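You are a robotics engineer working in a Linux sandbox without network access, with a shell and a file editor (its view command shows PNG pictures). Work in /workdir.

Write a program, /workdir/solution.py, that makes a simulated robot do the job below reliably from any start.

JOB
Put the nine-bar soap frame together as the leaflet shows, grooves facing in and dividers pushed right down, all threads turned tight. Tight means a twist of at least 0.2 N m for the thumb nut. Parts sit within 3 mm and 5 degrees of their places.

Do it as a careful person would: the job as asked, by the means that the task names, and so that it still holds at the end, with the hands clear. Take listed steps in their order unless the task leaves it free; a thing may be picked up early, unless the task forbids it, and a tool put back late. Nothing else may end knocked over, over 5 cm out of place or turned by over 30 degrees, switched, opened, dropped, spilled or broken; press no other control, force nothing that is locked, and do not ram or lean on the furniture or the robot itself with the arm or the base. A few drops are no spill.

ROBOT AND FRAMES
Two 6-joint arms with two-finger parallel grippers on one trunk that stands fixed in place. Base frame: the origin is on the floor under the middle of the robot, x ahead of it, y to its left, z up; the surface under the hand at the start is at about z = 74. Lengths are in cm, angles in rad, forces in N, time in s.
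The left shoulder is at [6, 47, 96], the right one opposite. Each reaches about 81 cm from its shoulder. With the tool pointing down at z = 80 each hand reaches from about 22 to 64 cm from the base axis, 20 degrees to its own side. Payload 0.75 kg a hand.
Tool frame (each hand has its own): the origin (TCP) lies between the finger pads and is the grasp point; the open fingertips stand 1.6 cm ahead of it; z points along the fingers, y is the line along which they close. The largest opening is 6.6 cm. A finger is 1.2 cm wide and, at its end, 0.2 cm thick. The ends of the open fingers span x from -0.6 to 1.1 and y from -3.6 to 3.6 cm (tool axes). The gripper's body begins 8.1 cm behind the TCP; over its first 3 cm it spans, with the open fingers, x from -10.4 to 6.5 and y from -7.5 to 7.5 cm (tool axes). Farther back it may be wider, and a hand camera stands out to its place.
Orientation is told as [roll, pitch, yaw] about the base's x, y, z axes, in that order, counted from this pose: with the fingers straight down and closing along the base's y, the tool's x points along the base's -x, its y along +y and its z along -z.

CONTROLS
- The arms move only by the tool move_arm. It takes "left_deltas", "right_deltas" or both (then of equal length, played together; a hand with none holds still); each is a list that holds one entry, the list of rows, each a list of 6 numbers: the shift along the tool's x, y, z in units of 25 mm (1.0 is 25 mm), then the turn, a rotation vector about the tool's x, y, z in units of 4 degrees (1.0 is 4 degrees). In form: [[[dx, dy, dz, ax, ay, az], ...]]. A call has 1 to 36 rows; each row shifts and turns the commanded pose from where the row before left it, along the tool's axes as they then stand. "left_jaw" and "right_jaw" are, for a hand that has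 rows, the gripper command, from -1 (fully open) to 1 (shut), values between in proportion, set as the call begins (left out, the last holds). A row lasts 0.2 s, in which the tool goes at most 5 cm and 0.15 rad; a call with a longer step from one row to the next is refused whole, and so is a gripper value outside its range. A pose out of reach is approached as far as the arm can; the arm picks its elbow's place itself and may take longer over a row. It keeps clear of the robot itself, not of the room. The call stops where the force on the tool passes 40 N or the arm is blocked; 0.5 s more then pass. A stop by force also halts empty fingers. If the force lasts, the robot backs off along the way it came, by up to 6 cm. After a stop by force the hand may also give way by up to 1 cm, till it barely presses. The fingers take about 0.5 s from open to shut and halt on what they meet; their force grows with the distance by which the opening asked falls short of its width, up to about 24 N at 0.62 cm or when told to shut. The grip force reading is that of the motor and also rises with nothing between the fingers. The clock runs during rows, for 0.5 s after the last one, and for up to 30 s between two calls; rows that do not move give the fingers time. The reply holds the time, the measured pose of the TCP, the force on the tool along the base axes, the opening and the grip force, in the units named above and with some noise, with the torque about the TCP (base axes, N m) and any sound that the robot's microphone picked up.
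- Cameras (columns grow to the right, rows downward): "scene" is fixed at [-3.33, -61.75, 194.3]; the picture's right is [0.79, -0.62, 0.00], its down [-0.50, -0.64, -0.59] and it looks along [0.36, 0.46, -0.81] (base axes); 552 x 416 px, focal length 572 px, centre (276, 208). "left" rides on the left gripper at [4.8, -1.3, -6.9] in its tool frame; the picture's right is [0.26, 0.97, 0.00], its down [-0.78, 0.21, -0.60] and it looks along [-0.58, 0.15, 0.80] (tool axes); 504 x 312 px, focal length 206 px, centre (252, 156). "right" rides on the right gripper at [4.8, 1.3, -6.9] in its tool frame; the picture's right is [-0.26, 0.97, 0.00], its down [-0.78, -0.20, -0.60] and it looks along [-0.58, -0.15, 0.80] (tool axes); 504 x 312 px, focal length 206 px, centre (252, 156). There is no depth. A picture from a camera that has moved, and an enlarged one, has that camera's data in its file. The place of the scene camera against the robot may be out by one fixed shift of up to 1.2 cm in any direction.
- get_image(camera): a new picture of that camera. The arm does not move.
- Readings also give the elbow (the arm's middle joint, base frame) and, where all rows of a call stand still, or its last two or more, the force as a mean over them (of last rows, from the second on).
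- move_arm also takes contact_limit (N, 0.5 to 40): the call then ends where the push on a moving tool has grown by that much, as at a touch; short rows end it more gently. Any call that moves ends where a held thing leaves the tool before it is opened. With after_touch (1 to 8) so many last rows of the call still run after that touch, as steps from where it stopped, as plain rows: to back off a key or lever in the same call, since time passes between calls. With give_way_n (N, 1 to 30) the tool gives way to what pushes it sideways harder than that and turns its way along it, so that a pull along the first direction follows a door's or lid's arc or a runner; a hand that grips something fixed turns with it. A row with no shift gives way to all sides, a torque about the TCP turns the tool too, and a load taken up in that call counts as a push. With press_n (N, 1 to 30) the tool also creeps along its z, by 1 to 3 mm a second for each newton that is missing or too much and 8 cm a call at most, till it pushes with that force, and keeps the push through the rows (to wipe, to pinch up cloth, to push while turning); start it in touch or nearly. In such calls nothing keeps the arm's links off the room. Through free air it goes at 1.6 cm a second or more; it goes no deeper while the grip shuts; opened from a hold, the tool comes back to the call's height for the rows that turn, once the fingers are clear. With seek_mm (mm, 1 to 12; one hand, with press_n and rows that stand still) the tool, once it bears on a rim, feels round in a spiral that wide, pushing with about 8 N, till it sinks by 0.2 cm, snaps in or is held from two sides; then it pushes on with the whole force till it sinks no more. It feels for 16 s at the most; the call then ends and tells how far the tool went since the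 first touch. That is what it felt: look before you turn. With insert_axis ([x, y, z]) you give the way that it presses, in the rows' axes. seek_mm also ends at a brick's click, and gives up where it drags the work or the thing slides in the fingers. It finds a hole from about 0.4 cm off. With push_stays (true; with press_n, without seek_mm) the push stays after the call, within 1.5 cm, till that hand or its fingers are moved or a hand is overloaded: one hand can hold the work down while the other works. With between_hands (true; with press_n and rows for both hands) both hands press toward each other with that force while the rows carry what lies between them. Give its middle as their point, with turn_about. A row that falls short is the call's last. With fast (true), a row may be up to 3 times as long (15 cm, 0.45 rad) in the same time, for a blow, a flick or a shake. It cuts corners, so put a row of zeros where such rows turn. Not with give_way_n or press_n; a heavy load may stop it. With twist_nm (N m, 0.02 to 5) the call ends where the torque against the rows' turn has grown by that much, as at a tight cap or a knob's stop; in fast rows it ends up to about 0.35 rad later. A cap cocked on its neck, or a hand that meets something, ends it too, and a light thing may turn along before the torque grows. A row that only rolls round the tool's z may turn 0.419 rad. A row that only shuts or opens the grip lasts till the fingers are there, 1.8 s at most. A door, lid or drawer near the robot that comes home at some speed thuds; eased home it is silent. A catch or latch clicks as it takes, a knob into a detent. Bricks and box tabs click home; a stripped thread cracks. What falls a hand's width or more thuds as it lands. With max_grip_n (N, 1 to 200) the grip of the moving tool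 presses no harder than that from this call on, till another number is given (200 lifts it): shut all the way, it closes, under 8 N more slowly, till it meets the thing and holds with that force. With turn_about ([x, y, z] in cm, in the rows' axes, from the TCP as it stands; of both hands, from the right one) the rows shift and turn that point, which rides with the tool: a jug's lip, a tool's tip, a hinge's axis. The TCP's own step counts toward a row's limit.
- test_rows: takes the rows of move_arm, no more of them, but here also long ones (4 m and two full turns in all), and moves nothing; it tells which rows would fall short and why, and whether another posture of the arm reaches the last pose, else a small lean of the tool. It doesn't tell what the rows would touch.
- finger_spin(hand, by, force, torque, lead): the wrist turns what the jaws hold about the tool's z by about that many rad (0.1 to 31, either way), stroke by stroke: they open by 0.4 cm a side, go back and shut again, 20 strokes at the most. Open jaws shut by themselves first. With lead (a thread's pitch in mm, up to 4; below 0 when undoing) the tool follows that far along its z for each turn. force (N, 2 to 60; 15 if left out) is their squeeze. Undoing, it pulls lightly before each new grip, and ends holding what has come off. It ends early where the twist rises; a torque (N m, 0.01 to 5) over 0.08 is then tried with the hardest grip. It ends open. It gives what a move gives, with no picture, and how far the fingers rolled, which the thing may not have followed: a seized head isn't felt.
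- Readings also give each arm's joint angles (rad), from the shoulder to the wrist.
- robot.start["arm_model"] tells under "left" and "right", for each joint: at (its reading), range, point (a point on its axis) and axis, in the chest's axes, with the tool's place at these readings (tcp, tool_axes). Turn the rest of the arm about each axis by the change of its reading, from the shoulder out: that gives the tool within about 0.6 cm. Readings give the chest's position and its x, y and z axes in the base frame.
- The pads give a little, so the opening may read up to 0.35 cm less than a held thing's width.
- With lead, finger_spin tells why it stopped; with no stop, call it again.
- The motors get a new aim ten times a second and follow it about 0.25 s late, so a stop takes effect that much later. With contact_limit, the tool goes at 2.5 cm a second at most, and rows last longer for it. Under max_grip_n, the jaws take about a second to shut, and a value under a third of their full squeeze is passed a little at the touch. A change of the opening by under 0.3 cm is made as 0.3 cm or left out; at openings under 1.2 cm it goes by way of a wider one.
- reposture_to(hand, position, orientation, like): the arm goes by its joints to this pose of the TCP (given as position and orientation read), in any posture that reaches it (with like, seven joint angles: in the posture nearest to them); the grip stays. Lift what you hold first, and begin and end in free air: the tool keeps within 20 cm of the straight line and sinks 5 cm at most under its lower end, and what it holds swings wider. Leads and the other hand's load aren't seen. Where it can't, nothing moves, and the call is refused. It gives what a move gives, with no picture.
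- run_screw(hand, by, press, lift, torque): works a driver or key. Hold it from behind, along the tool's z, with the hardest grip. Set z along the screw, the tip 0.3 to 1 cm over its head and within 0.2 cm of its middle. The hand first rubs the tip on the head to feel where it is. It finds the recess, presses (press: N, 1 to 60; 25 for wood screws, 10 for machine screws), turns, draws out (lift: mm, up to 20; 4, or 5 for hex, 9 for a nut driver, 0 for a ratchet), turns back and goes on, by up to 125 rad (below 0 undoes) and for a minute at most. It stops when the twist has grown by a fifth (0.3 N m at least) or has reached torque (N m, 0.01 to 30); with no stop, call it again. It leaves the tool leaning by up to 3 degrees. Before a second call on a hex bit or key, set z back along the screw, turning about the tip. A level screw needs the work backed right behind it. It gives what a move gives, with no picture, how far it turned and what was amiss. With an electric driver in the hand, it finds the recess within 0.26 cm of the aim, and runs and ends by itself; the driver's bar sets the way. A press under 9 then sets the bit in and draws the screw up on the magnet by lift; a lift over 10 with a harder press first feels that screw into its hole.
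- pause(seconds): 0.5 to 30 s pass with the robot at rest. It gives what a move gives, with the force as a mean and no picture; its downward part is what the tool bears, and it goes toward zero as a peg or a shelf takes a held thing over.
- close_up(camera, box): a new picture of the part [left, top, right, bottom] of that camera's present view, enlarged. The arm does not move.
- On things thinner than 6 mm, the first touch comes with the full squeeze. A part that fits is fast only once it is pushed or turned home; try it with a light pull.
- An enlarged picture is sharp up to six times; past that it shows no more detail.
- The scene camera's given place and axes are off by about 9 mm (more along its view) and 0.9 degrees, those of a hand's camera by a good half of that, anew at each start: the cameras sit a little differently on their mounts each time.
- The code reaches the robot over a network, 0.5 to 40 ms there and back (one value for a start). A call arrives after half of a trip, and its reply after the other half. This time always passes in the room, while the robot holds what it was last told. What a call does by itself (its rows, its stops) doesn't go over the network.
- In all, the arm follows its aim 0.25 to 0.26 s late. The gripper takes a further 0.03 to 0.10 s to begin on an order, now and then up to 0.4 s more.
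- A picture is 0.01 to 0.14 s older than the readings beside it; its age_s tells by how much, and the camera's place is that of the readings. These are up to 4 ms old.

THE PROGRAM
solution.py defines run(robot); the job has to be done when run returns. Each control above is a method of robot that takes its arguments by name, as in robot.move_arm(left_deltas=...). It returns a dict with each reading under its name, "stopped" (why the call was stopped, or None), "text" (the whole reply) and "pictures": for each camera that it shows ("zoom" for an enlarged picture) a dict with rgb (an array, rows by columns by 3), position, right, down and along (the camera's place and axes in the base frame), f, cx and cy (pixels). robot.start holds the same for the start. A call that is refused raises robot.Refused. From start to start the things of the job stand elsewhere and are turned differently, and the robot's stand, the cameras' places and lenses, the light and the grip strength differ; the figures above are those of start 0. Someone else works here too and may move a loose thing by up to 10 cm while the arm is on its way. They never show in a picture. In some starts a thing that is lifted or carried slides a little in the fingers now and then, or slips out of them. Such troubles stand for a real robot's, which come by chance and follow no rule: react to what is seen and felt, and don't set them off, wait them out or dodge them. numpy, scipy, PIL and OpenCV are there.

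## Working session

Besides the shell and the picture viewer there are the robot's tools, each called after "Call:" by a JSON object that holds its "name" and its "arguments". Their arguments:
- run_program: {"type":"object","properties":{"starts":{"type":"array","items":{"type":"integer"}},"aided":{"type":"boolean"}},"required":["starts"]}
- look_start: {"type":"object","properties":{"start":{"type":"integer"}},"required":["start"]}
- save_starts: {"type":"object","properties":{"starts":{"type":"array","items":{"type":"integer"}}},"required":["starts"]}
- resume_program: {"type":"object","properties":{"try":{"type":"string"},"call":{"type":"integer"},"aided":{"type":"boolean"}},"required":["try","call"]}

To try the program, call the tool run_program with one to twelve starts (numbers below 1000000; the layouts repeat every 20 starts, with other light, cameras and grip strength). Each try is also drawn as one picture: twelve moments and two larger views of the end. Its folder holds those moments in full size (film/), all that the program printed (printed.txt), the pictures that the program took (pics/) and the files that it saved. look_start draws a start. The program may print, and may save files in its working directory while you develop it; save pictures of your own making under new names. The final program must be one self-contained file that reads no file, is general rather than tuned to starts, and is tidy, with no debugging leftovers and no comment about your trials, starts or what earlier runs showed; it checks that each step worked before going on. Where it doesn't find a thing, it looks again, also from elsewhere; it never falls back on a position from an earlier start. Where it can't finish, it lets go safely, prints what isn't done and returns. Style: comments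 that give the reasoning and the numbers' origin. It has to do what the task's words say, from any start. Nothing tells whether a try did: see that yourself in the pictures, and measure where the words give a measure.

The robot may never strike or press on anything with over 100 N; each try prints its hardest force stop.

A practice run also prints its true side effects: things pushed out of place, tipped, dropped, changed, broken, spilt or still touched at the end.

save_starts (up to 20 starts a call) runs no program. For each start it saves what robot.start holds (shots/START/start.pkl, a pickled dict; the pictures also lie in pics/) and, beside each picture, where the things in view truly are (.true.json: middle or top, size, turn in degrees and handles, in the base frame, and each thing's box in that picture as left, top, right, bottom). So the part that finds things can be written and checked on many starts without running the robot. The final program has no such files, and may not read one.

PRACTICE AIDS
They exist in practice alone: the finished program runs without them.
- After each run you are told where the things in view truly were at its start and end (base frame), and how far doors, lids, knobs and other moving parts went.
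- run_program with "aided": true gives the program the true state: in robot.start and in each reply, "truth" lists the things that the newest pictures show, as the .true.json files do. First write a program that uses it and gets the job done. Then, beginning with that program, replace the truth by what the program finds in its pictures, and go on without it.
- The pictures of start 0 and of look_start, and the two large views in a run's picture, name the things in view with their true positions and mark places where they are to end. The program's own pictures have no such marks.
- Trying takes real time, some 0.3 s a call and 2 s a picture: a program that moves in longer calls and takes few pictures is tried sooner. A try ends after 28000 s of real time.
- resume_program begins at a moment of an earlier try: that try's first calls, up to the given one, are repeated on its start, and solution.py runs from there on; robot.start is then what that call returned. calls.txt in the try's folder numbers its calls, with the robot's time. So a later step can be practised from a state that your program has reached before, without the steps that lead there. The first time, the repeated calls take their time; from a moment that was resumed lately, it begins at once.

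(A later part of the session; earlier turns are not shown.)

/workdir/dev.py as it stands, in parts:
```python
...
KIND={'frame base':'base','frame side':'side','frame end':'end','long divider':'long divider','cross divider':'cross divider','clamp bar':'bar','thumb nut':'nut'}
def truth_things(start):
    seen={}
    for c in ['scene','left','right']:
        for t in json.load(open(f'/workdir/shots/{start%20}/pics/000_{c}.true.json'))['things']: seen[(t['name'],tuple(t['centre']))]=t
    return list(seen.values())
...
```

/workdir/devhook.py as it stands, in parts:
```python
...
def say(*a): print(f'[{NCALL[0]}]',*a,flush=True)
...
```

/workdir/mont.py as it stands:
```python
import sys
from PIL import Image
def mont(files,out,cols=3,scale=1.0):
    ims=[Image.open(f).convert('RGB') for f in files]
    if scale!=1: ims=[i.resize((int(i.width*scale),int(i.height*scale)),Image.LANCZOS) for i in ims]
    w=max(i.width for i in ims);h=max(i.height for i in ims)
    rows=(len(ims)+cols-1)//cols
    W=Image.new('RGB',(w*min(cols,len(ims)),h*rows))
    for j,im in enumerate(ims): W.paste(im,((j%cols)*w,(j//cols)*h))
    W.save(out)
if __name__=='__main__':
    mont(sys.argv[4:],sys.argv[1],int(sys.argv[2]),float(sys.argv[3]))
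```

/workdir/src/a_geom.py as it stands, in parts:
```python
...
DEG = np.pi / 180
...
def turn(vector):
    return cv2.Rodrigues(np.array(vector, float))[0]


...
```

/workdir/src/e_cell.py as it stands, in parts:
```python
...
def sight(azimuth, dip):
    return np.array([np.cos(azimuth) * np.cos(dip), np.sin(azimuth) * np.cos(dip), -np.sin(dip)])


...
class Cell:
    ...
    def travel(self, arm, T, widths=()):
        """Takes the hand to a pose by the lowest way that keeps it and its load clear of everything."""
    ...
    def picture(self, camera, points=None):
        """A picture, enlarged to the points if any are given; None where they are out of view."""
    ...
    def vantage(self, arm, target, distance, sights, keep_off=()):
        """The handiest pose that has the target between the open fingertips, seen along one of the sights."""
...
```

```bash
cd /workdir && cat src/d_arm.py src/g_grasp.py
```

```text
# ---------------------------------------------------------------------------------------------
# The arms: where a hand truly is, and how to bring it to a pose against the joints' friction
# ---------------------------------------------------------------------------------------------

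JOINTS = [0, 1, 3, 4, 5, 6]                 # the third reading is a dummy
JOINT_AXES = np.array([Z, Y, Y, Z, Y, Z])   # with the arm stretched straight up
WIDEST = 6.6
DOWN = np.diag([-1.0, 1.0, -1.0])           # the tool's axes where the orientation reads zero
# How far each joint trails its aim while it moves, as read against commanded poses.
SLACK = np.array([2.5, 19.0, 6.0, 2.5, 3.5, 3.5]) * 1e-3
STILL = 0.25 * SLACK      # a joint that is to move less than this gets only a part of its lead
# With the elbow straighter than this, the friction holds the hand a centimetre off in height.
LEAST_ELBOW = 0.62
# The readings are off by degrees, mostly in the wrist; beyond fixed offsets little is left.
JOINT_DOUBT = np.array([1.2, 1.2, 1.5, 2.5, 2.5, 2.5]) * DEG
HAND_DOUBT = doubt(0.05, 0.15)


def camera_pose(picture):
    axes = np.array([picture['right'], picture['down'], picture['along']]).T
    return pose(picture['position'], Rotation.from_matrix(axes).as_matrix())


class Linkage(Body):
    """The six joints from shoulder to TCP. What is unknown about them is an offset of each reading."""

    def __init__(self, model, parent):
        super().__init__('linkage', parent=parent)
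        shoulder, elbow, wrist = (np.array(model['point'][k]) for k in (1, 3, 5))
        self.upper, self.fore, self.tip = norm(elbow - shoulder), norm(wrist - elbow), norm(model['tcp'] - wrist)
        self.bend = model['at'][3] - np.arccos((elbow - shoulder) @ (wrist - elbow) / self.upper / self.fore)
        elbow = self.upper * np.array([np.sin(self.bend), 0, np.cos(self.bend)])
        self.links = np.array([0 * Z, 0 * Z, elbow, self.fore * Z, 0 * Z, 0 * Z])
        # One arm is the other's mirror image: its rolling joints count the other way.
        self.signs = np.where(JOINT_AXES[:, 2] > 0, np.sign(model['axis'][0][2]), 1.0)
        self.limits = np.sort(np.array(model['range'])[JOINTS] * self.signs[:, None], axis=1)
        self.read, self.offsets = np.zeros(6), np.zeros(6)

    def frames(self, q):
        frames = [np.eye(4)]
        for link, axis, angle in zip(self.links, JOINT_AXES, q):
            frames.append(frames[-1] @ pose(link, turn(axis * angle)))
        return frames[1:] + [frames[-1] @ pose(self.tip * Z)]

    def forward(self, q):
        return self.frames(q)[-1]

    def backward(self, T):
        """Joint angles for a pose, elbow up and wrist bent down; beyond reach, the elbow comes out straight."""
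        wrist = T[:3, 3] - self.tip * T[:3, 2]
        elbow = np.arccos(np.clip((wrist @ wrist - self.upper ** 2 - self.fore ** 2) / (2 * self.upper * self.fore), -1, 1))
        swing = np.arctan2(wrist[1], wrist[0])
        lean = (np.arctan2(norm(wrist[:2]), wrist[2])
                - np.arctan2(self.fore * np.sin(elbow), self.upper + self.fore * np.cos(elbow)))
        R = turn(-Y * (lean + elbow)) @ turn(-Z * swing) @ T[:3, :3]
        return np.array([swing, lean - self.bend, elbow + self.bend, np.arctan2(R[1, 2], R[0, 2]),
                         np.arccos(np.clip(R[2, 2], -1, 1)), np.arctan2(R[2, 1], -R[2, 0])])

    def state(self):
        return self.offsets

    def restate(self, state, step):
        self.offsets = state + step
        self.local = self.forward(self.read + self.offsets)

    def twists(self):
        *frames, T = self.frames(self.read + self.offsets)
        axes = np.array([F[:3, :3] @ axis for F, axis in zip(frames, JOINT_AXES)])
        shifts = np.cross(axes, T[:3, 3] - np.array([F[:3, 3] for F in frames]))
        return np.c_[shifts @ T[:3, :3], axes @ T[:3, :3]].T


class Arm:
    def __init__(self, name, start, belief):
        self.name, self.belief = name, belief
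        model = start['arm_model'][name]
        chest = pose(start['chest position'], np.array(start['chest axes']).T)
        self.shoulder = chest @ pose(model['point'][1])
        self.mount = Body('mount', self.shoulder)
        self.side = np.sign(self.mount.at[1])
        self.linkage = Linkage(model, self.mount)
        self.tool = Body('tool', parent=self.linkage)
        self.hand = Body('hand', parent=self.tool)
        self.fingers = [Body(kind, parent=self.hand) for kind in ('finger+', 'finger-')]
        self.links = [Body('link', parent=self.mount) for _ in range(2)]
        self.bodies = [self.hand] + self.fingers + self.links
        for body, doubts in ((self.mount, doubt(0.2, 0.2)), (self.linkage, JOINT_DOUBT),
                             (self.tool, doubt(0.15, 0.6)), (self.hand, HAND_DOUBT)):
            belief.reset(body, doubts)
        self.take(start)
        self.aim = self.q
        self.camera_as_read = inverse(self.hand.T) @ camera_pose(start['pictures'][name])
        self.camera = Body('camera', self.camera_as_read, self.hand)
        belief.reset(self.camera, doubt(0.35, 0.5))
        self.held = None

    @property
    def q(self):
        return self.linkage.read

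    def read_pose(self, reply):
        """The TCP as read, from the shoulder. Orientation and joint angles are each noisy, so both are used."""
        axes = Rotation.from_euler('xyz', reply[self.name + '_orientation']).as_matrix() @ DOWN
        T = inverse(self.shoulder) @ pose(reply[self.name + '_position'], axes)
        by_joints = self.linkage.forward(np.array(reply[self.name + '_joint angles'])[JOINTS] * self.linkage.signs)
        return T @ pose(rotation=turn(0.4 * step_between(T, by_joints)[3:]))

    def take(self, reply):
        self.width = reply[self.name + '_grip_width']
        self.move_to(self.read_pose(reply))

    def take_picture(self, picture):
        """A picture's camera pose is free of noise, which makes it the better reading."""
        self.move_to(inverse(self.shoulder) @ camera_pose(picture) @ inverse(self.camera_as_read))

    def move_to(self, T):
        """The part of the hand's error that no offset explains fades as the arm travels."""
        q = self.linkage.backward(T)
        kept = np.exp(-norm(q - self.q) / 0.8)
        self.belief.loosen(self.hand, HAND_DOUBT * np.sqrt(1 - kept ** 2), kept)
        self.hand.local = step_pose(kept * step_between(np.eye(4), self.hand.local))
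        self.stand(q, self.width)

    def stand(self, q, width):
        """Sets the models of hand, links and fingers to these readings."""
        self.linkage.read = q
        self.linkage.restate(self.linkage.offsets, 0.0)
        frames = self.linkage.frames(q + self.linkage.offsets)
        self.links[0].local, self.links[1].local = frames[1] @ pose(rotation=turn(Y * self.linkage.bend)), frames[2]
        for finger, side in zip(self.fingers, (1, -1)):
            finger.local = pose(side * width / 2 * Y)

    def pose_at(self, q):
        return self.mount.T @ self.linkage.forward(q + self.linkage.offsets) @ self.tool.local @ self.hand.local

    def joints_for(self, T):
        """The readings at which the hand truly has this pose."""
        flange = inverse(self.mount.T) @ T @ inverse(self.tool.local @ self.hand.local)
        return self.linkage.backward(flange) - self.linkage.offsets

    def margin(self, q):
        """How far (rad) the nearest limit is; the wrist has to stay bent so that it doesn't flip."""
        low, high = self.linkage.limits.T
        return min(np.min(q - low) - 0.05, np.min(high - q) - 0.05, q[2] - LEAST_ELBOW, q[4] - 0.2, 2.0 - abs(q[3]))

    def within_reach(self, T):
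        """The pose, drawn level toward the shoulder if the arm would be too straight there."""
        links = self.linkage
        longest = abs(links.upper + links.fore * np.exp(1j * (LEAST_ELBOW + 0.03 + links.offsets[2] - links.bend)))
        wrist = T[:3, 3] - links.tip * T[:3, 2] - self.mount.at
        beyond = norm(wrist[:2]) - np.sqrt(max(longest ** 2 - wrist[2] ** 2, 1.0))
        return shifted(T, -max(beyond, 0) * unit(wrist * (1, 1, 0)))

    def gap_at(self, q, obstacles, width=None, table=True):
        """The least distance from the arm, and from what it holds, to obstacles if it stood at q."""
        here = self.q
        self.stand(q, self.width if width is None else width)
        movers = self.bodies + ([self.held] if self.held else [])
        least = gap(movers, [body for body in obstacles if body not in movers], table)
        self.stand(here, self.width)
        return least

    def path_to(self, T, pace):
        start = self.hand.T
        shift, turning = T[:3, 3] - start[:3, 3], step_between(start, T)[3:]
        count = int(max(norm(shift) / pace, norm(turning) / 0.07)) + 1
        return [self.joints_for(pose(start[:3, 3] + share * shift, start[:3, :3] @ turn(share * turning)))
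                for share in eased(count)]

    def aims_along(self, path):
        """Aims that lead each moving joint by its slack.

        The first only takes the slack up. The last gives it back, as a joint left under tension creeps on.
        """
        aims, at = [], self.q
        lead = np.zeros(6)
        for q in path:
            way = np.clip((q - at) / STILL, -1, 1)
            lead = lead + way * SLACK - np.abs(way) * lead
            aims += [q + lead] if aims else [at + lead, q + lead]
            at = q
        return aims + [aims[-1], at]

    def rows_to(self, aims):
        """The rows of move_arm, each with the aim that it ends at; steps over a row's limits are split."""
        rows, last = [], self.aim
        for aim in aims:
            step = step_between(self.linkage.forward(last), self.linkage.forward(aim))
            n = int(max(norm(step[:3]) / 4.5, norm(step[3:]) / 0.135)) + 1
            between = np.linspace(last, aim, n + 1)
            for a, b in zip(between, between[1:]):
                step = step_between(self.linkage.forward(a), self.linkage.forward(b))
                rows.append(((step / np.repeat((2.5, 4 * DEG), 3)).tolist(), b))
            last = aim
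        return rows


# ---------------------------------------------------------------------------------------------
# Grips, and the places where the parts belong
# ---------------------------------------------------------------------------------------------

TIP = 1.55          # the fingertips, where the V-shaped fingers bear, lie this far ahead of the TCP
TIP_X = 0.35        # and the middle of their edge this far toward the camera
PLATES = ('side', 'end', 'long divider', 'cross divider')
HALF_TURN = flat(0, 0, 0, np.pi)

# Seats in the base's frame. Each wall's grooves (its +y) face the middle.
SEATS = {
    'side': [flat(0, -8.05, 1.6), flat(0, 8.05, 1.6, np.pi)],
    'end': [flat(10.45, 0, 1.6, np.pi / 2), flat(-10.45, 0, 1.6, -np.pi / 2)],
    'long divider': [flat(0, y, 1.88) for y in span(2.55)],
    'cross divider': [flat(x, 0, 1.88, np.pi / 2) for x in span(3.35)],
    'bar': [flat(0, y, 6.2) for y in span(8.05)],
    'nut': [flat(x, y, 7.4) for x in span(11.8) for y in span(8.05)]}


def alike(kind, T):
    """The poses in which a part looks and works the same as in this one, without turning it over."""
    count = {'side': 1, 'end': 1, 'nut': 12}.get(kind, 2)
    return [T @ flat(0, 0, 0, 2 * np.pi * k / count) for k in range(count)]


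class Grip:
    """A way to hold a part: the hand's pose in the part's frame, the width held, and how awkward it is."""

    def __init__(self, tip, toward, closing, lean, width, cost):
        axes = np.array([np.cross(closing, toward), closing, toward]).T @ turn(Y * lean)
        # Leaning lowers one corner of the fingertips' edge, which is 1.2 cm wide.
        self.T = pose(tip - 0.6 * abs(np.sin(lean)) * toward - axes @ (TIP_X, 0, TIP), axes)
        self.tip, self.width, self.cost = np.array(tip, float), width, cost + (lean / (15 * DEG)) ** 2
        self.opening = min(width + 1.3, WIDEST)


def make_grips(kind):
    length, thick, tall = SHAPES[kind].size
    leans = np.array([0, 8, -8, 16, -16, 23, -23, 30, -30]) * DEG
    grips = []
    if kind == 'nut':
        for angle, lean in itertools.product(np.arange(15, 360, 30) * DEG, np.r_[leans, 40 * DEG, 50 * DEG]):
            grips.append(Grip(0.3 * Z, -Z, turn(Z * angle) @ Y, lean, 2.6, 0))
        return grips
    offsets = [s for s in np.arange(-9, 10) if abs(s) < length / 2 - 1.8]
    for s, lean, flip in itertools.product(offsets, leans, (1, -1)):
        # Far from the middle, the part's weight turns it between the fingertips.
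        cost = (s / 3.0) ** 2
        if kind == 'bar':
            grips.append(Grip((s, 0, 0.2), -Z, flip * Y, lean, thick, cost))
        else:
            grips.append(Grip((s, 0, tall - 1.9), -Z, flip * Y, lean, thick, cost))
    return sorted(grips, key=lambda grip: grip.cost)


GRIPS = {kind: make_grips(kind) for kind in SEATS}
```

```bash
cd /workdir && cat src/e_cell.py
```

```text
# ---------------------------------------------------------------------------------------------
# The robot at its table: moving and looking
# ---------------------------------------------------------------------------------------------

FITTING = 0.55      # of the marks of a thing that is there, 0.75 to 0.95 lie on an edge; by chance, under 0.4


class Trouble(Exception):
    """A step didn't work out; the text says what was seen or felt."""


def sight(azimuth, dip):
    return np.array([np.cos(azimuth) * np.cos(dip), np.sin(azimuth) * np.cos(dip), -np.sin(dip)])


def eased(count):
    """Shares of a way that start and end slowly, so that nothing swings."""
    return (1 - np.cos(np.linspace(0, np.pi, count + 1)[1:])) / 2


class Cell:
    def __init__(self, robot):
        self.robot, self.belief = robot, Belief()
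        self.arms = [Arm(name, robot.start, self.belief) for name in ('left', 'right')]
        self.scene_camera = Body('camera', camera_pose(robot.start['pictures']['scene']))
        self.belief.reset(self.scene_camera, doubt((0.8, 0.8, 1.2), 0.8))
        self.cameras = {arm.camera: arm.name for arm in self.arms} | {self.scene_camera: 'scene'}
        self.lenses = {camera: View(robot.start['pictures'][name], camera) for camera, name in self.cameras.items()}
        self.things = []

    def other(self, arm):
        return self.arms[arm is self.arms[0]]

    @property
    def scene(self):
        return self.things + self.arms[0].bodies + self.arms[1].bodies

    def call(self, control, **arguments):
        reply = getattr(self.robot, control)(**arguments)
        if 'left_joint angles' in reply:
            for arm in self.arms:
                arm.take(reply)
        return reply

    def play(self, aims, widths=(), rest=1, **options):
        """Runs one or both arms through their aims. Gives the reason if the robot stopped on the way."""
        rows = {arm: arm.rows_to(own) for arm, own in aims.items()}
        count = max(map(len, rows.values())) + rest
        for arm, own in rows.items():
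            own += [([0.0] * 6, own[-1][1] if own else arm.aim)] * (count - len(own))
        for first in range(0, count, 36):
            arguments = {arm.name + '_deltas': [[row for row, _ in own[first:first + 36]]] for arm, own in rows.items()}
            for arm, width in dict(widths).items():
                arguments[arm.name + '_jaw'] = float(np.clip(1 - 2 * width / WIDEST, -1, 1))
            stopped = self.call('move_arm', **arguments, **options)['stopped']
            for arm, own in rows.items():
                arm.aim = arm.q if stopped else own[first:first + 36][-1][1]
            if stopped:
                return stopped
        return None

    def follow(self, paths, widths=(), **options):
        """Leads arms along paths of joint angles through free air."""
        stopped = self.play({arm: arm.aims_along(path) for arm, path in paths.items()}, widths, 0, **options)
        if stopped:
            raise Trouble(f'the arm was stopped: {stopped}')
        for arm in paths:
            # The robot's own aim can't be read. Where the arm comes to rest tells what it must be.
            arm.aim = arm.aim + 0.6 * (arm.q - arm.aim)

    def swing(self, goals, widths=()):
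        """Moves by the joints, some 3 cm or 0.1 rad a row."""
        count = 1
        for arm, q in goals.items():
            step = step_between(arm.linkage.forward(arm.q), arm.linkage.forward(q))
            count = max(count, int(max(norm(step[:3]) / 2.7, np.abs(q - arm.q).max() / 0.085, norm(step[3:]) / 0.085)) + 1)
        self.follow({arm: arm.q + np.outer(eased(count), q - arm.q) for arm, q in goals.items()}, widths)

    def line(self, arm, T, pace=1.5, widths=()):
        """Moves the hand straight to a pose, by pace cm a row."""
        self.follow({arm: arm.path_to(T, pace)}, widths)

    def settle(self, arm, T, within=0.04):
        """Corrects till the hand is at a pose, to so many cm sideways; height and turn matter less."""
        for _ in range(6):
            miss = step_between(shifted(np.eye(4), arm.hand.at), pose(T[:3, 3], T[:3, :3] @ arm.hand.T[:3, :3].T))
            if norm(miss[:2]) < within and abs(miss[2]) < 3 * within and norm(miss[3:]) < 0.1 * within:
                break
            self.follow({arm: [arm.joints_for(T)]})

    def grip(self, arm, width, **options):
        self.play({arm: []}, {arm: width}, rest=4, **options)

    def route(self, arm, T, height):
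        """Joint angles along a way up to a height, across and down to a pose; None if the arm can't follow it.

        The hand turns about the vertical, so that a held thing stays level, the way round that its wrist allows.
        """
        start = arm.hand.T
        change = Rotation.from_matrix(T[:3, :3] @ start[:3, :3].T).as_quat()
        short = wrap(2 * np.arctan2(change[2], change[3]))
        tilt = turn_of(turn(-Z * short) @ T[:3, :3] @ start[:3, :3].T)
        a, d = start[:3, 3], T[:3, 3]
        b, c = (np.r_[p[:2], max(p[2], height)] for p in (a, d))
        for yaw in (short, short - np.copysign(2 * np.pi, short)):
            legs = np.array([norm(b - a) / 2.0, max(norm(c - b) / 3.0, np.hypot(yaw, norm(tilt)) / 0.09), norm(d - c) / 2.0])
            knots = np.r_[0, np.cumsum(legs + 1e-6)]
            path = []
            for along in eased(int(knots[-1]) + 2) * knots[-1]:
                share = np.interp(along, knots, (0, 0, 1, 1))
                place = [np.interp(along, knots, column) for column in np.array([a, b, c, d]).T]
                axes = turn(Z * yaw * share) @ turn(tilt * share) @ start[:3, :3]
                path.append(arm.joints_for(arm.within_reach(pose(place, axes))))
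            smooth = np.abs(np.diff([arm.q] + path, axis=0)).max() < 0.6
            if smooth and min(map(arm.margin, path)) > min(arm.margin(arm.q), 0) - 0.03:
                return path
        return None

    def travel(self, arm, T, widths=()):
        """Takes the hand to a pose by the lowest way that keeps it and its load clear of everything."""
        ends = min(arm.gap_at(arm.q, self.scene), arm.gap_at(arm.joints_for(T), self.scene), 1.5)
        lowest = min(arm.hand.at[2], T[2, 3])
        for height in (lowest, *(h for h in TABLE_Z + np.array([12, 16, 20, 25, 31]) if h > lowest)):
            path = self.route(arm, T, height)
            if path and all(arm.gap_at(q, self.scene) > min(ends, 1.5) - 0.1 for q in path[1:-1:2]):
                return self.follow({arm: path}, widths)
        raise Trouble(f'the {arm.name} arm has no clear way to {np.round(T[:3, 3])}')

    def picture(self, camera, points=None):
        """A picture, enlarged to the points if any are given; None where they are out of view."""
        name = self.cameras[camera]
        if points is None:
            picture = self.call('get_image', camera=name)['pictures'][name]
        else:
            lens = self.lenses[camera]
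            in_camera = apply(inverse(camera.T), points)
            pixels = lens.pixels(in_camera[in_camera[:, 2] > 2.0])
            if not lens.inside(pixels).any():
                return None
            pixels = pixels[lens.inside(pixels, -20)]
            low, high = np.maximum(pixels.min(0) - 5, 0), np.minimum(pixels.max(0) + 5, lens.size)
            half = lens.size * np.clip(np.max((high - low) / lens.size), 1 / 6, 1) / 2
            middle = np.clip((low + high) / 2, half, lens.size - half)
            picture = self.call('close_up', camera=name, box=np.r_[middle - half, middle + half].tolist())['pictures']['zoom']
        for arm in self.arms:
            if arm.camera is camera:
                arm.take_picture(picture)
        return View(picture, camera)

    def fit(self, view, subjects=()):
        """Fits everything to a picture. Gives, for each subject in view, whether it is where it was expected.

        A body that doesn't fit is left out of the update, so that it can't drag the rest along.
        """
        bodies = self.things + [finger for arm in self.arms if arm.camera is view.camera and arm.width > 6.4
                                for finger in arm.fingers]
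        before = self.belief.saved()
        support = self.belief.update(view, bodies, self.scene)
        strays = [body for body, (share, count) in support.items() if share < FITTING]
        if any(body in subjects or support[body][1] > 30 for body in strays):
            self.belief.restore(before)
            self.belief.update(view, [body for body in bodies if body not in strays], self.scene)
        return {body: support[body][0] >= FITTING for body in subjects if support.get(body, (0, 0))[1] >= 12}

    def look(self, camera, subjects=(), points=None):
        view = self.picture(camera, points)
        return self.fit(view, subjects) if view else {}

    def vantage(self, arm, target, distance, sights, keep_off=()):
        """The handiest pose that has the target between the open fingertips, seen along one of the sights."""
        eye = arm.camera.local[:3, 3]
        line = unit(np.array([0.6, 0, 1.6]) - eye)
        poses = []
        for rank, sight in enumerate(sights):
            nearest = Rotation.align_vectors([sight], [line])[0].as_matrix()
            for roll in np.arange(0, 360, 20) * DEG:
                axes = turn(sight * roll) @ nearest
                T = pose(target - distance * sight - axes @ eye, axes)
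                q = arm.joints_for(T)
                if arm.margin(q) > 0.05:
                    poses.append((0.15 * rank + 2 * (1 + axes[2, 2]) + 0.1 * np.abs(q - arm.q).max(), q, T))
        for _, q, T in sorted(poses, key=lambda entry: entry[0])[:40]:
            if arm.gap_at(q, self.scene + list(keep_off), WIDEST) > 2.5:
                return T
        return None
```

```bash
cd /workdir && cat build.sh devhook.py explib2.py exp.py ov.py
```

```text
#!/bin/sh
# build.sh [extra files]: src modules plus the given files -> solution.py
cat src/[a-y]_*.py "$@" > solution.py && python3 -m py_compile solution.py


# ---- development only ----
import pickle, time, os
LOG=[];T0=time.time();NPIC=[0]
np.set_printoptions(suppress=True,linewidth=200,precision=2)
def overlay(view,bodies,scene):
    im=cv2.resize(np.clip(view.rgb,0,255).astype(np.uint8),None,fx=2,fy=2,interpolation=cv2.INTER_CUBIC)
    m=Marks(view,bodies,scene,spacing=5)
    if m.count:
        m.search(np.maximum(3,3*m.errors()))
        for p,a in zip(m.origin,m.hits()):
            cv2.circle(im,tuple(int(round(v*8)) for v in (p+.5)*2-.5),9,(0,255,0) if a else (255,0,255),-1,cv2.LINE_AA,3)
    return im
NCALL=[0]
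_call=Cell.call
def call(self,control,**k):
    NCALL[0]+=1;r=_call(self,control,**k);self.last={**getattr(self,'last',{}),**{a:b for a,b in r.items() if a!='pictures'}}
    if control=='close_up' and not LOG: LOG.append(1);print(list(r))
    return r
Cell.call=call
def say(*a): print(f'[{NCALL[0]}]',*a,flush=True)
_fit=Cell.fit
def fit(self,view,subjects=()):
    r=_fit(self,view,subjects);NPIC[0]+=1
    im=overlay(view,self.things,self.scene)
    cv2.putText(im,f'{NCALL[0]} {self.cameras[view.camera]} '+' '.join(f'{b.kind}:{int(v)}' for b,v in r.items()),(5,22),0,.8,(255,255,0),2)
    cv2.imwrite(f'o{NCALL[0]:04d}.jpg',im[...,::-1],[1,85])
    return r
Cell.fit=fit
KIND={'frame base':'base','frame side':'side','frame end':'end','long divider':'long divider','cross divider':'cross divider','clamp bar':'bar','thumb nut':'nut'}
def truth_list(r):
    t=r.get('truth') or []
    return t['things'] if isinstance(t,dict) else t
def seed_from_truth(c):
    seen={(t['name'],tuple(t['centre'])):t for t in truth_list(c.robot.start)}
    for t in seen.values():
        if t['name'] in KIND and t['tilt'] in(0,180):
            p=t['centre'];k=KIND[t['name']]
            b=Body(k,flat(p[0],p[1],p[2]-t['size'][2]/2,t['yaw']*DEG+(np.pi if k in('side','end') else 0)))
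            c.things.append(b);c.belief.reset(b,doubt((.3,.3,.02),(1.5 if k in PLATES else .05,.05,1)))
    for rk,k in(('long rack','long divider'),('short rack','cross divider')):
        ds=[b for b in c.things if b.kind==k];m=np.mean([b.at for b in ds],0)
        b=Body(rk,flat(m[0],m[1],74,yaw_of(ds[0].T))@pose((0,.2,0)));c.things.append(b);c.belief.reset(b,doubt((.4,.4,.01),(.05,.05,1)))
def show(T):
    s=step_between(np.eye(4),T);return f'{s[:3]} {s[3:]/DEG}'
Body.__repr__=lambda b:b.kind

def calibrate(c):
    for arm in c.arms: c.look(arm.camera)
    c.look(c.scene_camera)
    base=[b for b in c.things if b.kind=='base'][0]
    for arm in c.arms:
        rack=[b for b in c.things if b.kind==('long rack' if arm.side>0 else 'short rack')][0]
        for target,dist,az,dip in((base.at,30,-.9,55),(rack.at,24,-2.2,65),(rack.at,24,0.6,60),(base.at,44,-1.2,38)):
            T=c.vantage(arm,target+2*Z,dist,[sight(arm.side*(az+d),dip*DEG) for d in(0,.3,-.3,.6)])
            if T is None: say('no vantage');continue
            c.travel(arm,T);c.look(arm.camera)
        say(arm.name,arm.linkage.offsets/DEG,show(inverse(arm.camera_as_read)@arm.camera.local))
    c.look(c.scene_camera)
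    return base
def choose(c,arm,part,goals=()):
    others=[b for b in c.scene if b is not part]
    for g in GRIPS[part.kind]:
        T=part.T@g.T
        if min(arm.margin(arm.joints_for(shifted(T,h*Z))) for h in(0,4))<0.06:continue
        for goal in goals or [None]:
            if goal is not None and min(arm.margin(arm.joints_for(shifted(goal@g.T,h*Z))) for h in(0,6))<0.06:continue
            if arm.gap_at(arm.joints_for(T),others,g.opening,False)>0.15: return g,goal
    return None,None
def pick(c,arm,part,g):
    c.travel(arm,arm.within_reach(shifted(part.T@g.T,6*Z)),{arm:WIDEST})
    c.belief.loosen(part,doubt((.1,.1,.02),(.5,.1,.5)));say('pre',c.look(arm.camera,[part]))
    c.line(arm,shifted(part.T@g.T,3*Z));say('pre2',c.look(arm.camera,[part]))
    c.follow({arm:[arm.joints_for(shifted(part.T@g.T,3*Z))]},{arm:g.opening})
    c.line(arm,part.T@g.T,1.0);c.settle(arm,part.T@g.T,.07)
    say('at grip',show(inverse(part.T@g.T)@arm.hand.T))
    c.grip(arm,0);say('width',arm.width,c.last[arm.name+'_grasp_force'])
    part.hand_to(arm.hand);arm.held=part
    c.belief.reset(part,doubt((.1,.1,.1),(2,1.5,1.5)),arm.hand.T@pose((TIP_X,0,TIP)))
    c.line(arm,shifted(arm.hand.T,4*Z),1.0)
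def measure(c,arm,part,extra=None):
    pts=apply(part.T,part.shape.points);l0=part.local
    near=pts[apply(inverse(arm.hand.T),pts)[:,0]>0]
    r=[c.look(arm.camera,[part],near)];l1=part.local
    allp=pts if extra is None else np.vstack([pts,extra])
    r+=[c.look(c.other(arm).camera,[part],allp),c.look(c.scene_camera,[part],allp)]
    say('inhand',[[int(v) for v in x.values()] for x in r],'local',show(inverse(part.local)),'own',show(inverse(l0)@l1),'others',show(inverse(l1)@part.local))

def nutz(c):
    return [(t['centre'],t['yaw'],t['tilt']) for t in truth_list(c.last) if t['name']=='thumb nut' and t['centre'][2]>78]
def run(robot):
    c=Cell(robot);seed_from_truth(c);base=calibrate(c);L,R=c.arms;arm=R
    nuts=sorted((b for b in c.things if b.kind=='nut'),key=lambda b:abs(b.at[1]+27))
    seats=sorted(SEATS['nut'],key=lambda S:norm((base.T@S)[:2,3]-arm.mount.at[:2]))
    for part,seat in zip(nuts,seats[:2]):
        g,goal=choose(c,arm,part,[base.T@S for S in alike('nut',seat)]);say(g and show(g.T))
        pick(c,arm,part,g);measure(c,arm,part)
        S=inverse(base.T)@goal
        at=lambda h:base.T@pose(h*Z)@S@inverse(part.local)
        c.travel(arm,arm.within_reach(at(3.0)))
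        for h in(2.6,1.8,1.8,0.4):
            c.line(arm,at(h),.5)
            if h>1.4:c.settle(arm,at(h))
            c.belief.loosen(part,doubt(.03,(1,1,.7)),frame=arm.hand.T@pose((TIP_X,0,TIP)))
            measure(c,arm,part,apply(base.T@S,[(2,2,-2),(-2,-2,-2),(2,-2,2),(-2,2,2)]));say(h,'from seat',show(inverse(base.T@S)@part.T),c.last['right_wrist_force'],nutz(c))
        for k in range(5):
            r=c.call('finger_spin',hand=arm.name,by=6.3 if k==0 else 31,lead=1.0,torque=0.3)
            if k==0: print(r['text'])
            else: print(r['text'].split('chest axes')[-1][40:],r['stopped'])
            arm.aim=arm.q
            if k==0:part.hand_to(base);arm.held=None
            c.belief.reset(part,doubt(.3,3))
            c.look(L.camera,[part],apply(base.T@S,[(2,2,-2),(-2,-2,-2),(2,-2,4),(-2,2,4)]));say(nutz(c),'hand',show(inverse(base.T@S)@arm.hand.T),arm.width)
            if r['stopped']:break
        c.grip(arm,WIDEST);c.line(arm,arm.within_reach(shifted(arm.hand.T,5*Z)))
    say(time.time()-T0)
import sys,glob
from mont import mont
run=sorted(glob.glob('runs/*'+sys.argv[1]+'*'))[-1];fs=sorted(glob.glob(run+'/o*.jpg'))
sel=[]
for a in sys.argv[4:]:
    lo,_,hi=a.partition('-');sel+=[f for f in fs if int(lo)<=int(f[-8:-4])<=int(hi or lo)]
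print(run,[f[-8:-4] for f in sel]);mont(sel,'view/a.png',int(sys.argv[2]),float(sys.argv[3]))
```

```bash
cd /workdir && cat dev.py mont.py && ls runs runs/016* | head -80 && cat shots/0/pics/*scene*.true.json | head -c 2500; ls shots/0 shots/0/pics
```

```text
import pickle,sys,glob,time,json
from PIL import Image
for _f in sorted(glob.glob('/workdir/src/[a-y]_*.py')): exec(compile(open(_f).read(),_f,'exec'))
np.set_printoptions(suppress=True,linewidth=200,precision=3)
def tool_pose(r,h):
    return pose(r[h+'_position'],Rotation.from_euler('xyz',r[h+'_orientation']).as_matrix()@np.diag([-1.,1,-1]))
def draw(view,bodies,scene,scale=2,reach=3):
    im=cv2.resize(np.clip(view.rgb,0,255).astype(np.uint8),None,fx=scale,fy=scale,interpolation=cv2.INTER_CUBIC)
    m=Marks(view,bodies,scene,spacing=4)
    if m.count:
        m.search(np.maximum(reach,3*m.errors()));miss,tr=m.misses(2.0)
        for p,a,t in zip(m.origin,m.hits(),tr):
            c=(0,255,0) if a else (255,0,255) if t<0.02 else (255,255,0)
            cv2.circle(im,tuple(int(round(v*8)) for v in (p+.5)*scale-.5),8,c,-1,cv2.LINE_AA,3)
    return im
def sheet(ims,cols,out='/workdir/view/a.png'):
    w=max(i.shape[1] for i in ims);h=max(i.shape[0] for i in ims)
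    W=np.zeros((h*((len(ims)+cols-1)//cols),w*min(cols,len(ims)),3),np.uint8)
    for j,i in enumerate(ims): W[(j//cols)*h:(j//cols)*h+i.shape[0],(j%cols)*w:(j%cols)*w+i.shape[1]]=i
    Image.fromarray(W).save(out)
def tintmap(view,scene,step=2):
    W,H=view.size
    px=np.stack(np.meshgrid(np.arange(0,W,step),np.arange(0,H,step)),-1).astype(float)
    d,t,n=view.cast(px.reshape(-1,2),scene)
    return t.reshape(px.shape[:2])
KIND={'frame base':'base','frame side':'side','frame end':'end','long divider':'long divider','cross divider':'cross divider','clamp bar':'bar','thumb nut':'nut'}
def truth_things(start):
    seen={}
    for c in ['scene','left','right']:
        for t in json.load(open(f'/workdir/shots/{start%20}/pics/000_{c}.true.json'))['things']: seen[(t['name'],tuple(t['centre']))]=t
    return list(seen.values())
def truth_world(start):
    out=[]
    for t in truth_things(start):
        if t['name'] in KIND and t['tilt'] in(0,180):
            c=t['centre'];k=KIND[t['name']]
            out.append(Body(k,flat(c[0],c[1],c[2]-t['size'][2]/2,t['yaw']*DEG+(np.pi if k in('side','end') else 0))))
    for rk,k in(('long rack','long divider'),('short rack','cross divider')):
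        ds=[b for b in out if b.kind==k];m=np.mean([b.at for b in ds],0);yaw=yaw_of(ds[0].T)
        r=Body(rk,flat(m[0],m[1],74,yaw)@pose((0,.2,0)));out.append(r)
    return out
import sys
from PIL import Image
def mont(files,out,cols=3,scale=1.0):
    ims=[Image.open(f).convert('RGB') for f in files]
    if scale!=1: ims=[i.resize((int(i.width*scale),int(i.height*scale)),Image.LANCZOS) for i in ims]
    w=max(i.width for i in ims);h=max(i.height for i in ims)
    rows=(len(ims)+cols-1)//cols
    W=Image.new('RGB',(w*min(cols,len(ims)),h*rows))
    for j,im in enumerate(ims): W.paste(im,((j%cols)*w,(j//cols)*h))
    W.save(out)
if __name__=='__main__':
    mont(sys.argv[4:],sys.argv[1],int(sys.argv[2]),float(sys.argv[3]))
runs:
002_start2
003_start2
004_start2
005_start3
006_start3
007_start6
008_start1
008_start2
009_start2
010_start10
010_start13
011_start2
012_start2
013_start2
014_start2
015_start2
016_start2

runs/016_start2:
calls.txt
film
film.png
o0001.jpg
o0002.jpg
o0003.jpg
o0005.jpg
o0007.jpg
o0009.jpg
o0011.jpg
o0013.jpg
o0015.jpg
o0017.jpg
o0019.jpg
o0020.jpg
o0022.jpg
o0024.jpg
o0031.jpg
o0032.jpg
o0033.jpg
o0040.jpg
o0041.jpg
o0042.jpg
o0050.jpg
o0051.jpg
o0052.jpg
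o0060.jpg
o0061.jpg
o0062.jpg
o0064.jpg
o0065.jpg
o0066.jpg
o0068.jpg
o0070.jpg
o0072.jpg
o0074.jpg
o0078.jpg
o0080.jpg
o0086.jpg
o0087.jpg
o0088.jpg
o0096.jpg
o0097.jpg
o0098.jpg
o0104.jpg
o0105.jpg
o0106.jpg
o0114.jpg
o0115.jpg
o0116.jpg
o0118.jpg
o0119.jpg
o0120.jpg
o0122.jpg
pics
printed.txt
solution.py
{"time_s": 0.0, "things": [{"name": "frame base", "centre": [51.7, -1.7, 78.4], "size": [27.0, 21.0, 8.8], "yaw": 170.0, "tilt": 0, "foot_top_z": [74.0, 82.8], "box": [241, 162, 367, 276]}, {"name": "frame side", "centre": [53.2, 30.9, 77.1], "size": [22.0, 1.1, 4.6], "yaw": -88.0, "tilt": 0, "foot_top_z": [74.8, 79.4], "box": [202, 108, 254, 163]}, {"name": "frame side", "centre": [57.6, 31.0, 77.1], "size": [22.0, 1.1, 4.6], "yaw": -88.0, "tilt": 0, "foot_top_z": [74.8, 79.4], "box": [215, 101, 267, 158]}, {"name": "frame end", "centre": [53.8, -27.5, 77.1], "size": [14.9, 1.1, 4.6], "yaw": -90.0, "tilt": 0, "foot_top_z": [74.8, 79.4], "box": [353, 258, 405, 315]}, {"name": "frame end", "centre": [58.2, -27.5, 77.1], "size": [14.9, 1.1, 4.6], "yaw": -90.0, "tilt": 0, "foot_top_z": [74.8, 79.4], "box": [367, 248, 419, 304]}, {"name": "long divider", "centre": [45.6, 30.7, 76.9], "size": [20.5, 0.3, 4.2], "yaw": -88.0, "tilt": 0, "foot_top_z": [74.8, 79.0], "box": [183, 129, 229, 178]}, {"name": "long divider", "centre": [49.2, 30.8, 76.9], "size": [20.5, 0.3, 4.2], "yaw": -88.0, "tilt": 0, "foot_top_z": [74.8, 79.0], "box": [193, 117, 239, 171]}, {"name": "cross divider", "centre": [46.2, -27.5, 76.9], "size": [15.7, 0.3, 4.2], "yaw": -90.0, "tilt": 0, "foot_top_z": [74.8, 79.0], "box": [329, 276, 380, 335]}, {"name": "cross divider", "centre": [49.8, -27.5, 76.9], "size": [15.7, 0.3, 4.2], "yaw": -90.0, "tilt": 0, "foot_top_z": [74.8, 79.0], "box": [341, 268, 392, 326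]}, {"name": "clamp bar", "centre": [41.4, 30.5, 76.2], "size": [26.0, 2.0, 1.2], "yaw": -88.0, "tilt": 0, "foot_top_z": [75.6, 76.8], "box": [167, 134, 224, 192]}, {"name": "clamp bar", "centre": [30.6, 28.8, 74.6], "size": [26.0, 2.0, 1.2], "yaw": -95.0, "tilt": 0, "foot_top_z": [74.0, 75.2], "box": [136, 152, 189, 224]}, {"name": "thumb nut", "centre": [32.0, -6.2, 74.8], "size": [2.7, 2.7, 1.6], "yaw": -146.0, "tilt": 0, "foot_top_z": [74.0, 75.6], "box": [239, 272, 243, 283]}, {"name": "thumb nut", "centre": [39.7, -25.1, 75.6], "size": [2.7, 2.7, 1.6], "yaw": 90.0, "tilt": 0, "foot_top_z": [74.8, 76.4], "box": [317, 310, 330, 323]}, {"name": "thumb nut", "centre": [38.5, -30.6, 75.6], "size": [2.7, 2.7, 1.6], "yaw": -5.0, "tilt": 0, "foot_top_z": [74.8, 76.4], "box": [330, 331, 342, 345]}, {"name": "thumb nut", "centre": [69.7, -37.5, 74.8], "size": [2.7, 2.7, 1.6], "yaw": -123.0, "tilt": 0, "foot_top_z": [74.0, 75.6], "box": [450, 277, 463, 290]}, {"name": "short parts rack", "centre"shots/0:
pics
start.pkl

shots/0/pics:
000_left.json
000_left.png
000_left.true.json
000_right.json
000_right.png
000_right.true.json
000_scene.json
000_scene.png
000_scene.true.json
```

View /workdir/start0/pics/000_scene.png

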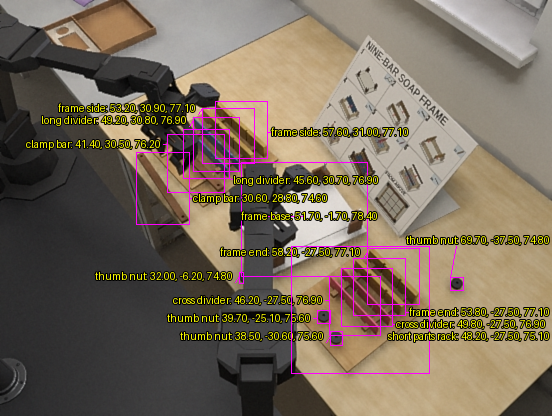

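```bash
cd /workdir && cat > t4.py <<'EOF'
exec(open('dev.py').read())
for s in range(20):
    ts=truth_things(s)
    print(s,' | '.join(f"{t['name'].split()[-1][:4] if 'rack' not in t['name'] else t['name'][:2]+'R'} {t['centre'][0]:.0f},{t['centre'][1]:.0f},{t['centre'][2]-74:.1f} y{t['yaw']:.0f}"+(f" t{t['tilt']}" if t['tilt'] else '') for t in ts if any(k in t['name'] for k in('base','bar','nut','rack')) or t['name'] not in KIND))
EOF
python3 t4.py; python3 mont.py view/a.png 4 0.85 $(for s in 0 1 3 4 5 7 8 9 10 11 12 15; do echo shots/$s/pics/000_scene.png; done)
```

```text
0 base 52,-2,4.4 y170 | bar 41,30,2.2 y-88 | bar 31,29,0.6 y-95 | nut 32,-6,0.8 y-146 | nut 40,-25,1.6 y90 | nut 38,-31,1.6 y-5 | nut 70,-38,0.8 y-123 | shR 48,-28,1.1 y-90
1 base 51,-0,4.4 y-90 | bar 42,29,2.2 y-88 | bar 34,21,1.2 y-105 t7 | nut 66,-13,0.8 y-130 | nut 40,-25,1.6 y90 | nut 40,-30,1.6 y90 | nut 52,-40,0.8 y-4 | loR 48,29,1.1 y-88
2 base 50,-1,4.4 y-84 | bar 43,29,2.2 y-88 | bar 39,29,2.2 y-88 | nut 43,-44,0.8 y-24 | nut 40,-25,1.6 y90 | nut 40,-30,1.6 y90 | nut 32,-14,0.8 y106 | shR 48,-28,1.1 y-90
3 base 46,-16,4.4 y-93 | bar 37,15,2.2 y-92 | bar 29,7,1.0 y-87 t90 | nut 29,-16,0.8 y-21 | nut 35,-40,1.6 y90 | nut 34,-48,1.6 y157 | nut 54,-57,0.8 y97 | loR 43,15,1.1 y-92
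4 base 47,3,4.4 y-177 | bar 38,30,2.2 y-91 | bar 29,35,1.0 y81 t28 | nut 27,-7,0.8 y-19 | nut 35,-20,1.6 y90 | nut 35,-25,1.6 y90 | nut 42,-36,0.8 y25 | loR 44,30,1.1 y-91
5 base 50,-16,4.4 y-82 | bar 38,15,2.2 y-92 | bar 32,15,1.7 y-81 t5 | nut 31,-9,0.8 y173 | nut 35,-40,1.6 y90 | nut 35,-45,1.6 y90 | nut 38,-60,0.8 y99 | loR 44,15,1.1 y-92
6 base 51,-0,4.4 y-90 | bar 42,29,2.2 y-86 | bar 33,21,0.6 y-86 t180 | nut 37,-18,1.6 y-119 | nut 40,-25,1.6 y90 | nut 40,-30,1.6 y90 | nut 32,-33,0.8 y-67 | shR 48,-28,1.1 y-90
7 base 48,-2,4.4 y-177 | bar 39,30,2.2 y-85 | bar 28,37,0.6 y91 | nut 43,-43,0.8 y175 | nut 35,-25,1.6 y90 | nut 35,-30,1.6 y90 | nut 28,-24,0.8 y14 | shR 43,-28,1.1 y-90
8 base 48,-12,4.4 y11 | bar 38,22,2.2 y-106 | bar 34,23,2.2 y-106 | nut 30,-20,0.8 y147 | nut 35,-35,1.6 y90 | nut 35,-40,1.6 y90 | nut 36,-53,0.8 y-89 | loR 44,20,1.1 y-106
9 base 57,-8,4.4 y171 | bar 47,22,2.2 y-86 | bar 42,27,2.2 y-87 | nut 51,-48,0.8 y66 | nut 45,-30,1.6 y90 | nut 45,-35,1.6 y90 | nut 37,-30,0.8 y60 | loR 53,22,1.1 y-86
10 base 52,4,4.4 y-82 | bar 38,37,2.2 y-94 | bar 34,37,2.2 y-94 | nut 31,17,0.8 y-177 | nut 35,-20,1.6 y90 | nut 35,-25,1.6 y90 | nut 40,-34,0.8 y116 | loR 44,36,1.1 y-94
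11 base 50,-2,4.4 y-89 | bar 41,30,2.2 y-94 | bar 32,28,1.0 y77 t25 | nut 33,-2,0.8 y63 | nut 40,-25,1.6 y90 | nut 40,-30,1.6 y90 | nut 42,-45,0.8 y90 | shR 48,-28,1.1 y-90
12 base 56,0,4.4 y-90 | bar 41,30,2.2 y-88 | bar 34,38,1.6 y-81 t104 | nut 31,-32,0.8 y-33 | nut 40,-25,1.6 y90 | nut 40,-30,1.6 y90 | nut 36,0,0.8 y-65 | loR 47,31,1.1 y-88
13 base 46,-0,4.4 y-97 | bar 31,32,2.2 y-91 | bar 27,32,2.2 y-91 | nut 43,-41,0.8 y-67 | nut 30,-25,1.6 y90 | nut 30,-30,1.6 y90 | nut 27,-4,0.8 y-165 | shR 38,-28,1.1 y-90
14 base 51,5,4.4 y-91 | bar 41,34,2.2 y-91 | bar 37,35,2.2 y-91 | nut 36,-32,1.6 y-29 | nut 40,-20,1.6 y90 | nut 40,-25,1.6 y90 | nut 34,-25,1.0 y-165 t40 | loR 47,34,1.1 y-91
15 base 51,-0,4.4 y-90 | bar 42,30,2.2 y-90 | bar 34,17,1.5 y-104 t31 | nut 32,-39,0.8 y153 | nut 40,-25,1.6 y90 | nut 40,-30,1.6 y90 | nut 42,-48,0.8 y-145 | shR 48,-28,1.1 y-90
16 base 55,-2,4.4 y-89 | bar 42,30,2.2 y-93 | bar 38,30,2.2 y-93 | nut 34,-29,0.8 y-44 | nut 40,-25,1.6 y90 | nut 40,-30,1.6 y90 | nut 30,4,0.8 y36 | loR 48,30,1.1 y-93
17 base 52,-1,4.4 y-91 | bar 43,32,2.2 y-91 | bar 29,21,0.6 y90 | nut 39,-41,0.8 y60 | nut 40,-25,1.6 y90 | nut 40,-30,1.6 y90 | nut 30,-34,0.8 y1 | shR 48,-28,1.1 y-90
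18 base 48,-12,4.4 y-6 | bar 37,22,2.2 y-92 | bar 32,18,2.2 y92 | nut 31,-55,0.8 y74 | nut 35,-35,1.6 y90 | nut 35,-40,1.6 y90 | nut 26,-47,0.8 y-23 | loR 43,22,1.1 y-92
19 base 50,5,4.4 y-91 | bar 43,36,2.2 y-88 | bar 35,39,0.6 y93 | nut 37,-15,1.6 y169 | nut 40,-20,1.6 y90 | nut 40,-25,1.6 y90 | nut 42,-39,0.8 y-158 | loR 49,36,1.1 y-88
```

View /workdir/view/a.png

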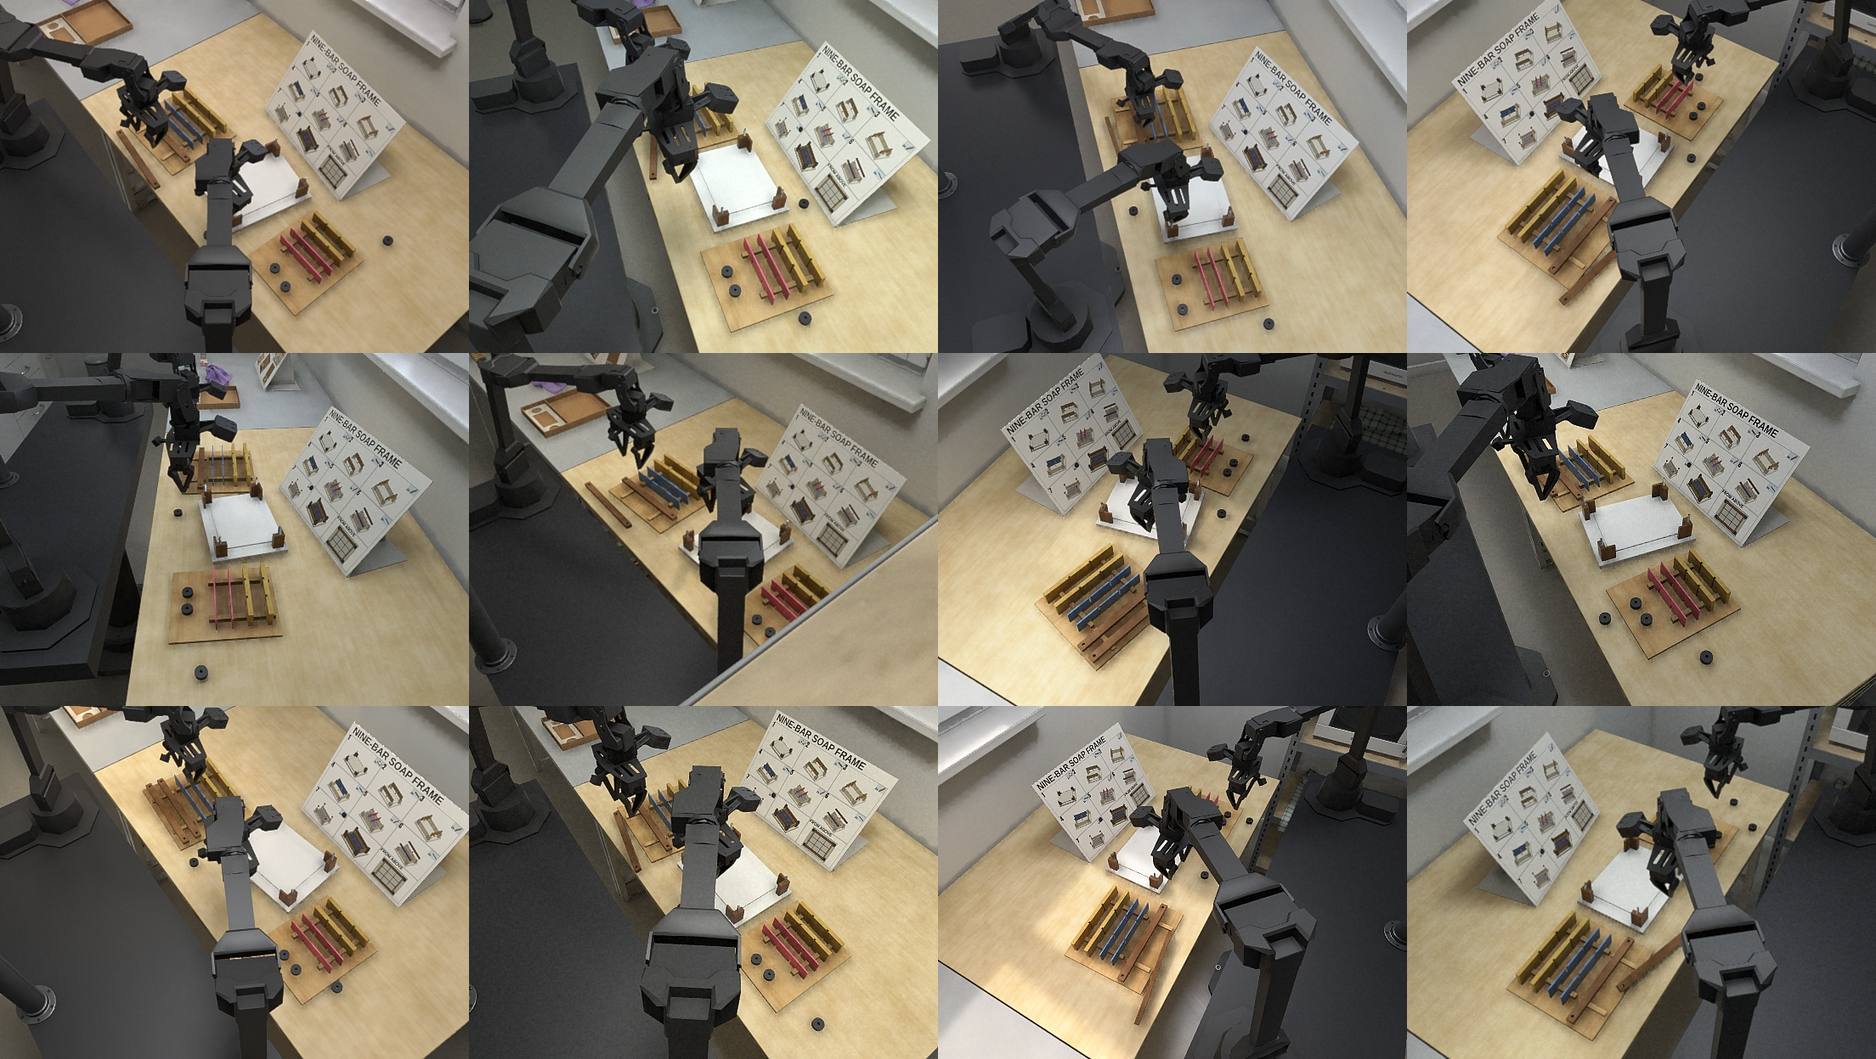

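```bash
cd /workdir
cat > exp.py <<'EOF'

class Recorder:
    def __init__(s,robot): s.robot=robot;s.start=robot.start;s.log=[]
    def __getattr__(s,n):
        def f(**k):
            r=getattr(s.robot,n)(**k);s.log.append((n,k,r));return r
        return f
def run(robot):
    rec=Recorder(robot);c=Cell(rec);L,R=c.arms
    def go(arm,x,y,az,dip,dist):
        T=c.vantage(arm,np.array([x,y*arm.side,74]),dist,[sight(arm.side*(az+d),dip*DEG) for d in(0,.3,-.3,.6)])
        if T is None: say('none',arm.name,x,y);return
        c.travel(arm,T);c.picture(arm.camera)
    for arm in c.arms: c.picture(arm.camera)
    for arm in c.arms: go(arm,42,42,0,70,36)
    c.picture(c.scene_camera)
    for arm in c.arms:
        go(arm,46,25,-.5,62,36);go(arm,42,0,-.9,55,38);go(arm,40,30,-2.2,70,34)
    c.picture(c.scene_camera)
    pickle.dump((robot.start,rec.log),open('survey.pkl','wb'))
    say(T0,time.time()-T0,c.last['t'])
EOF
./build.sh devhook.py exp.py
```

```text
(no output)
```

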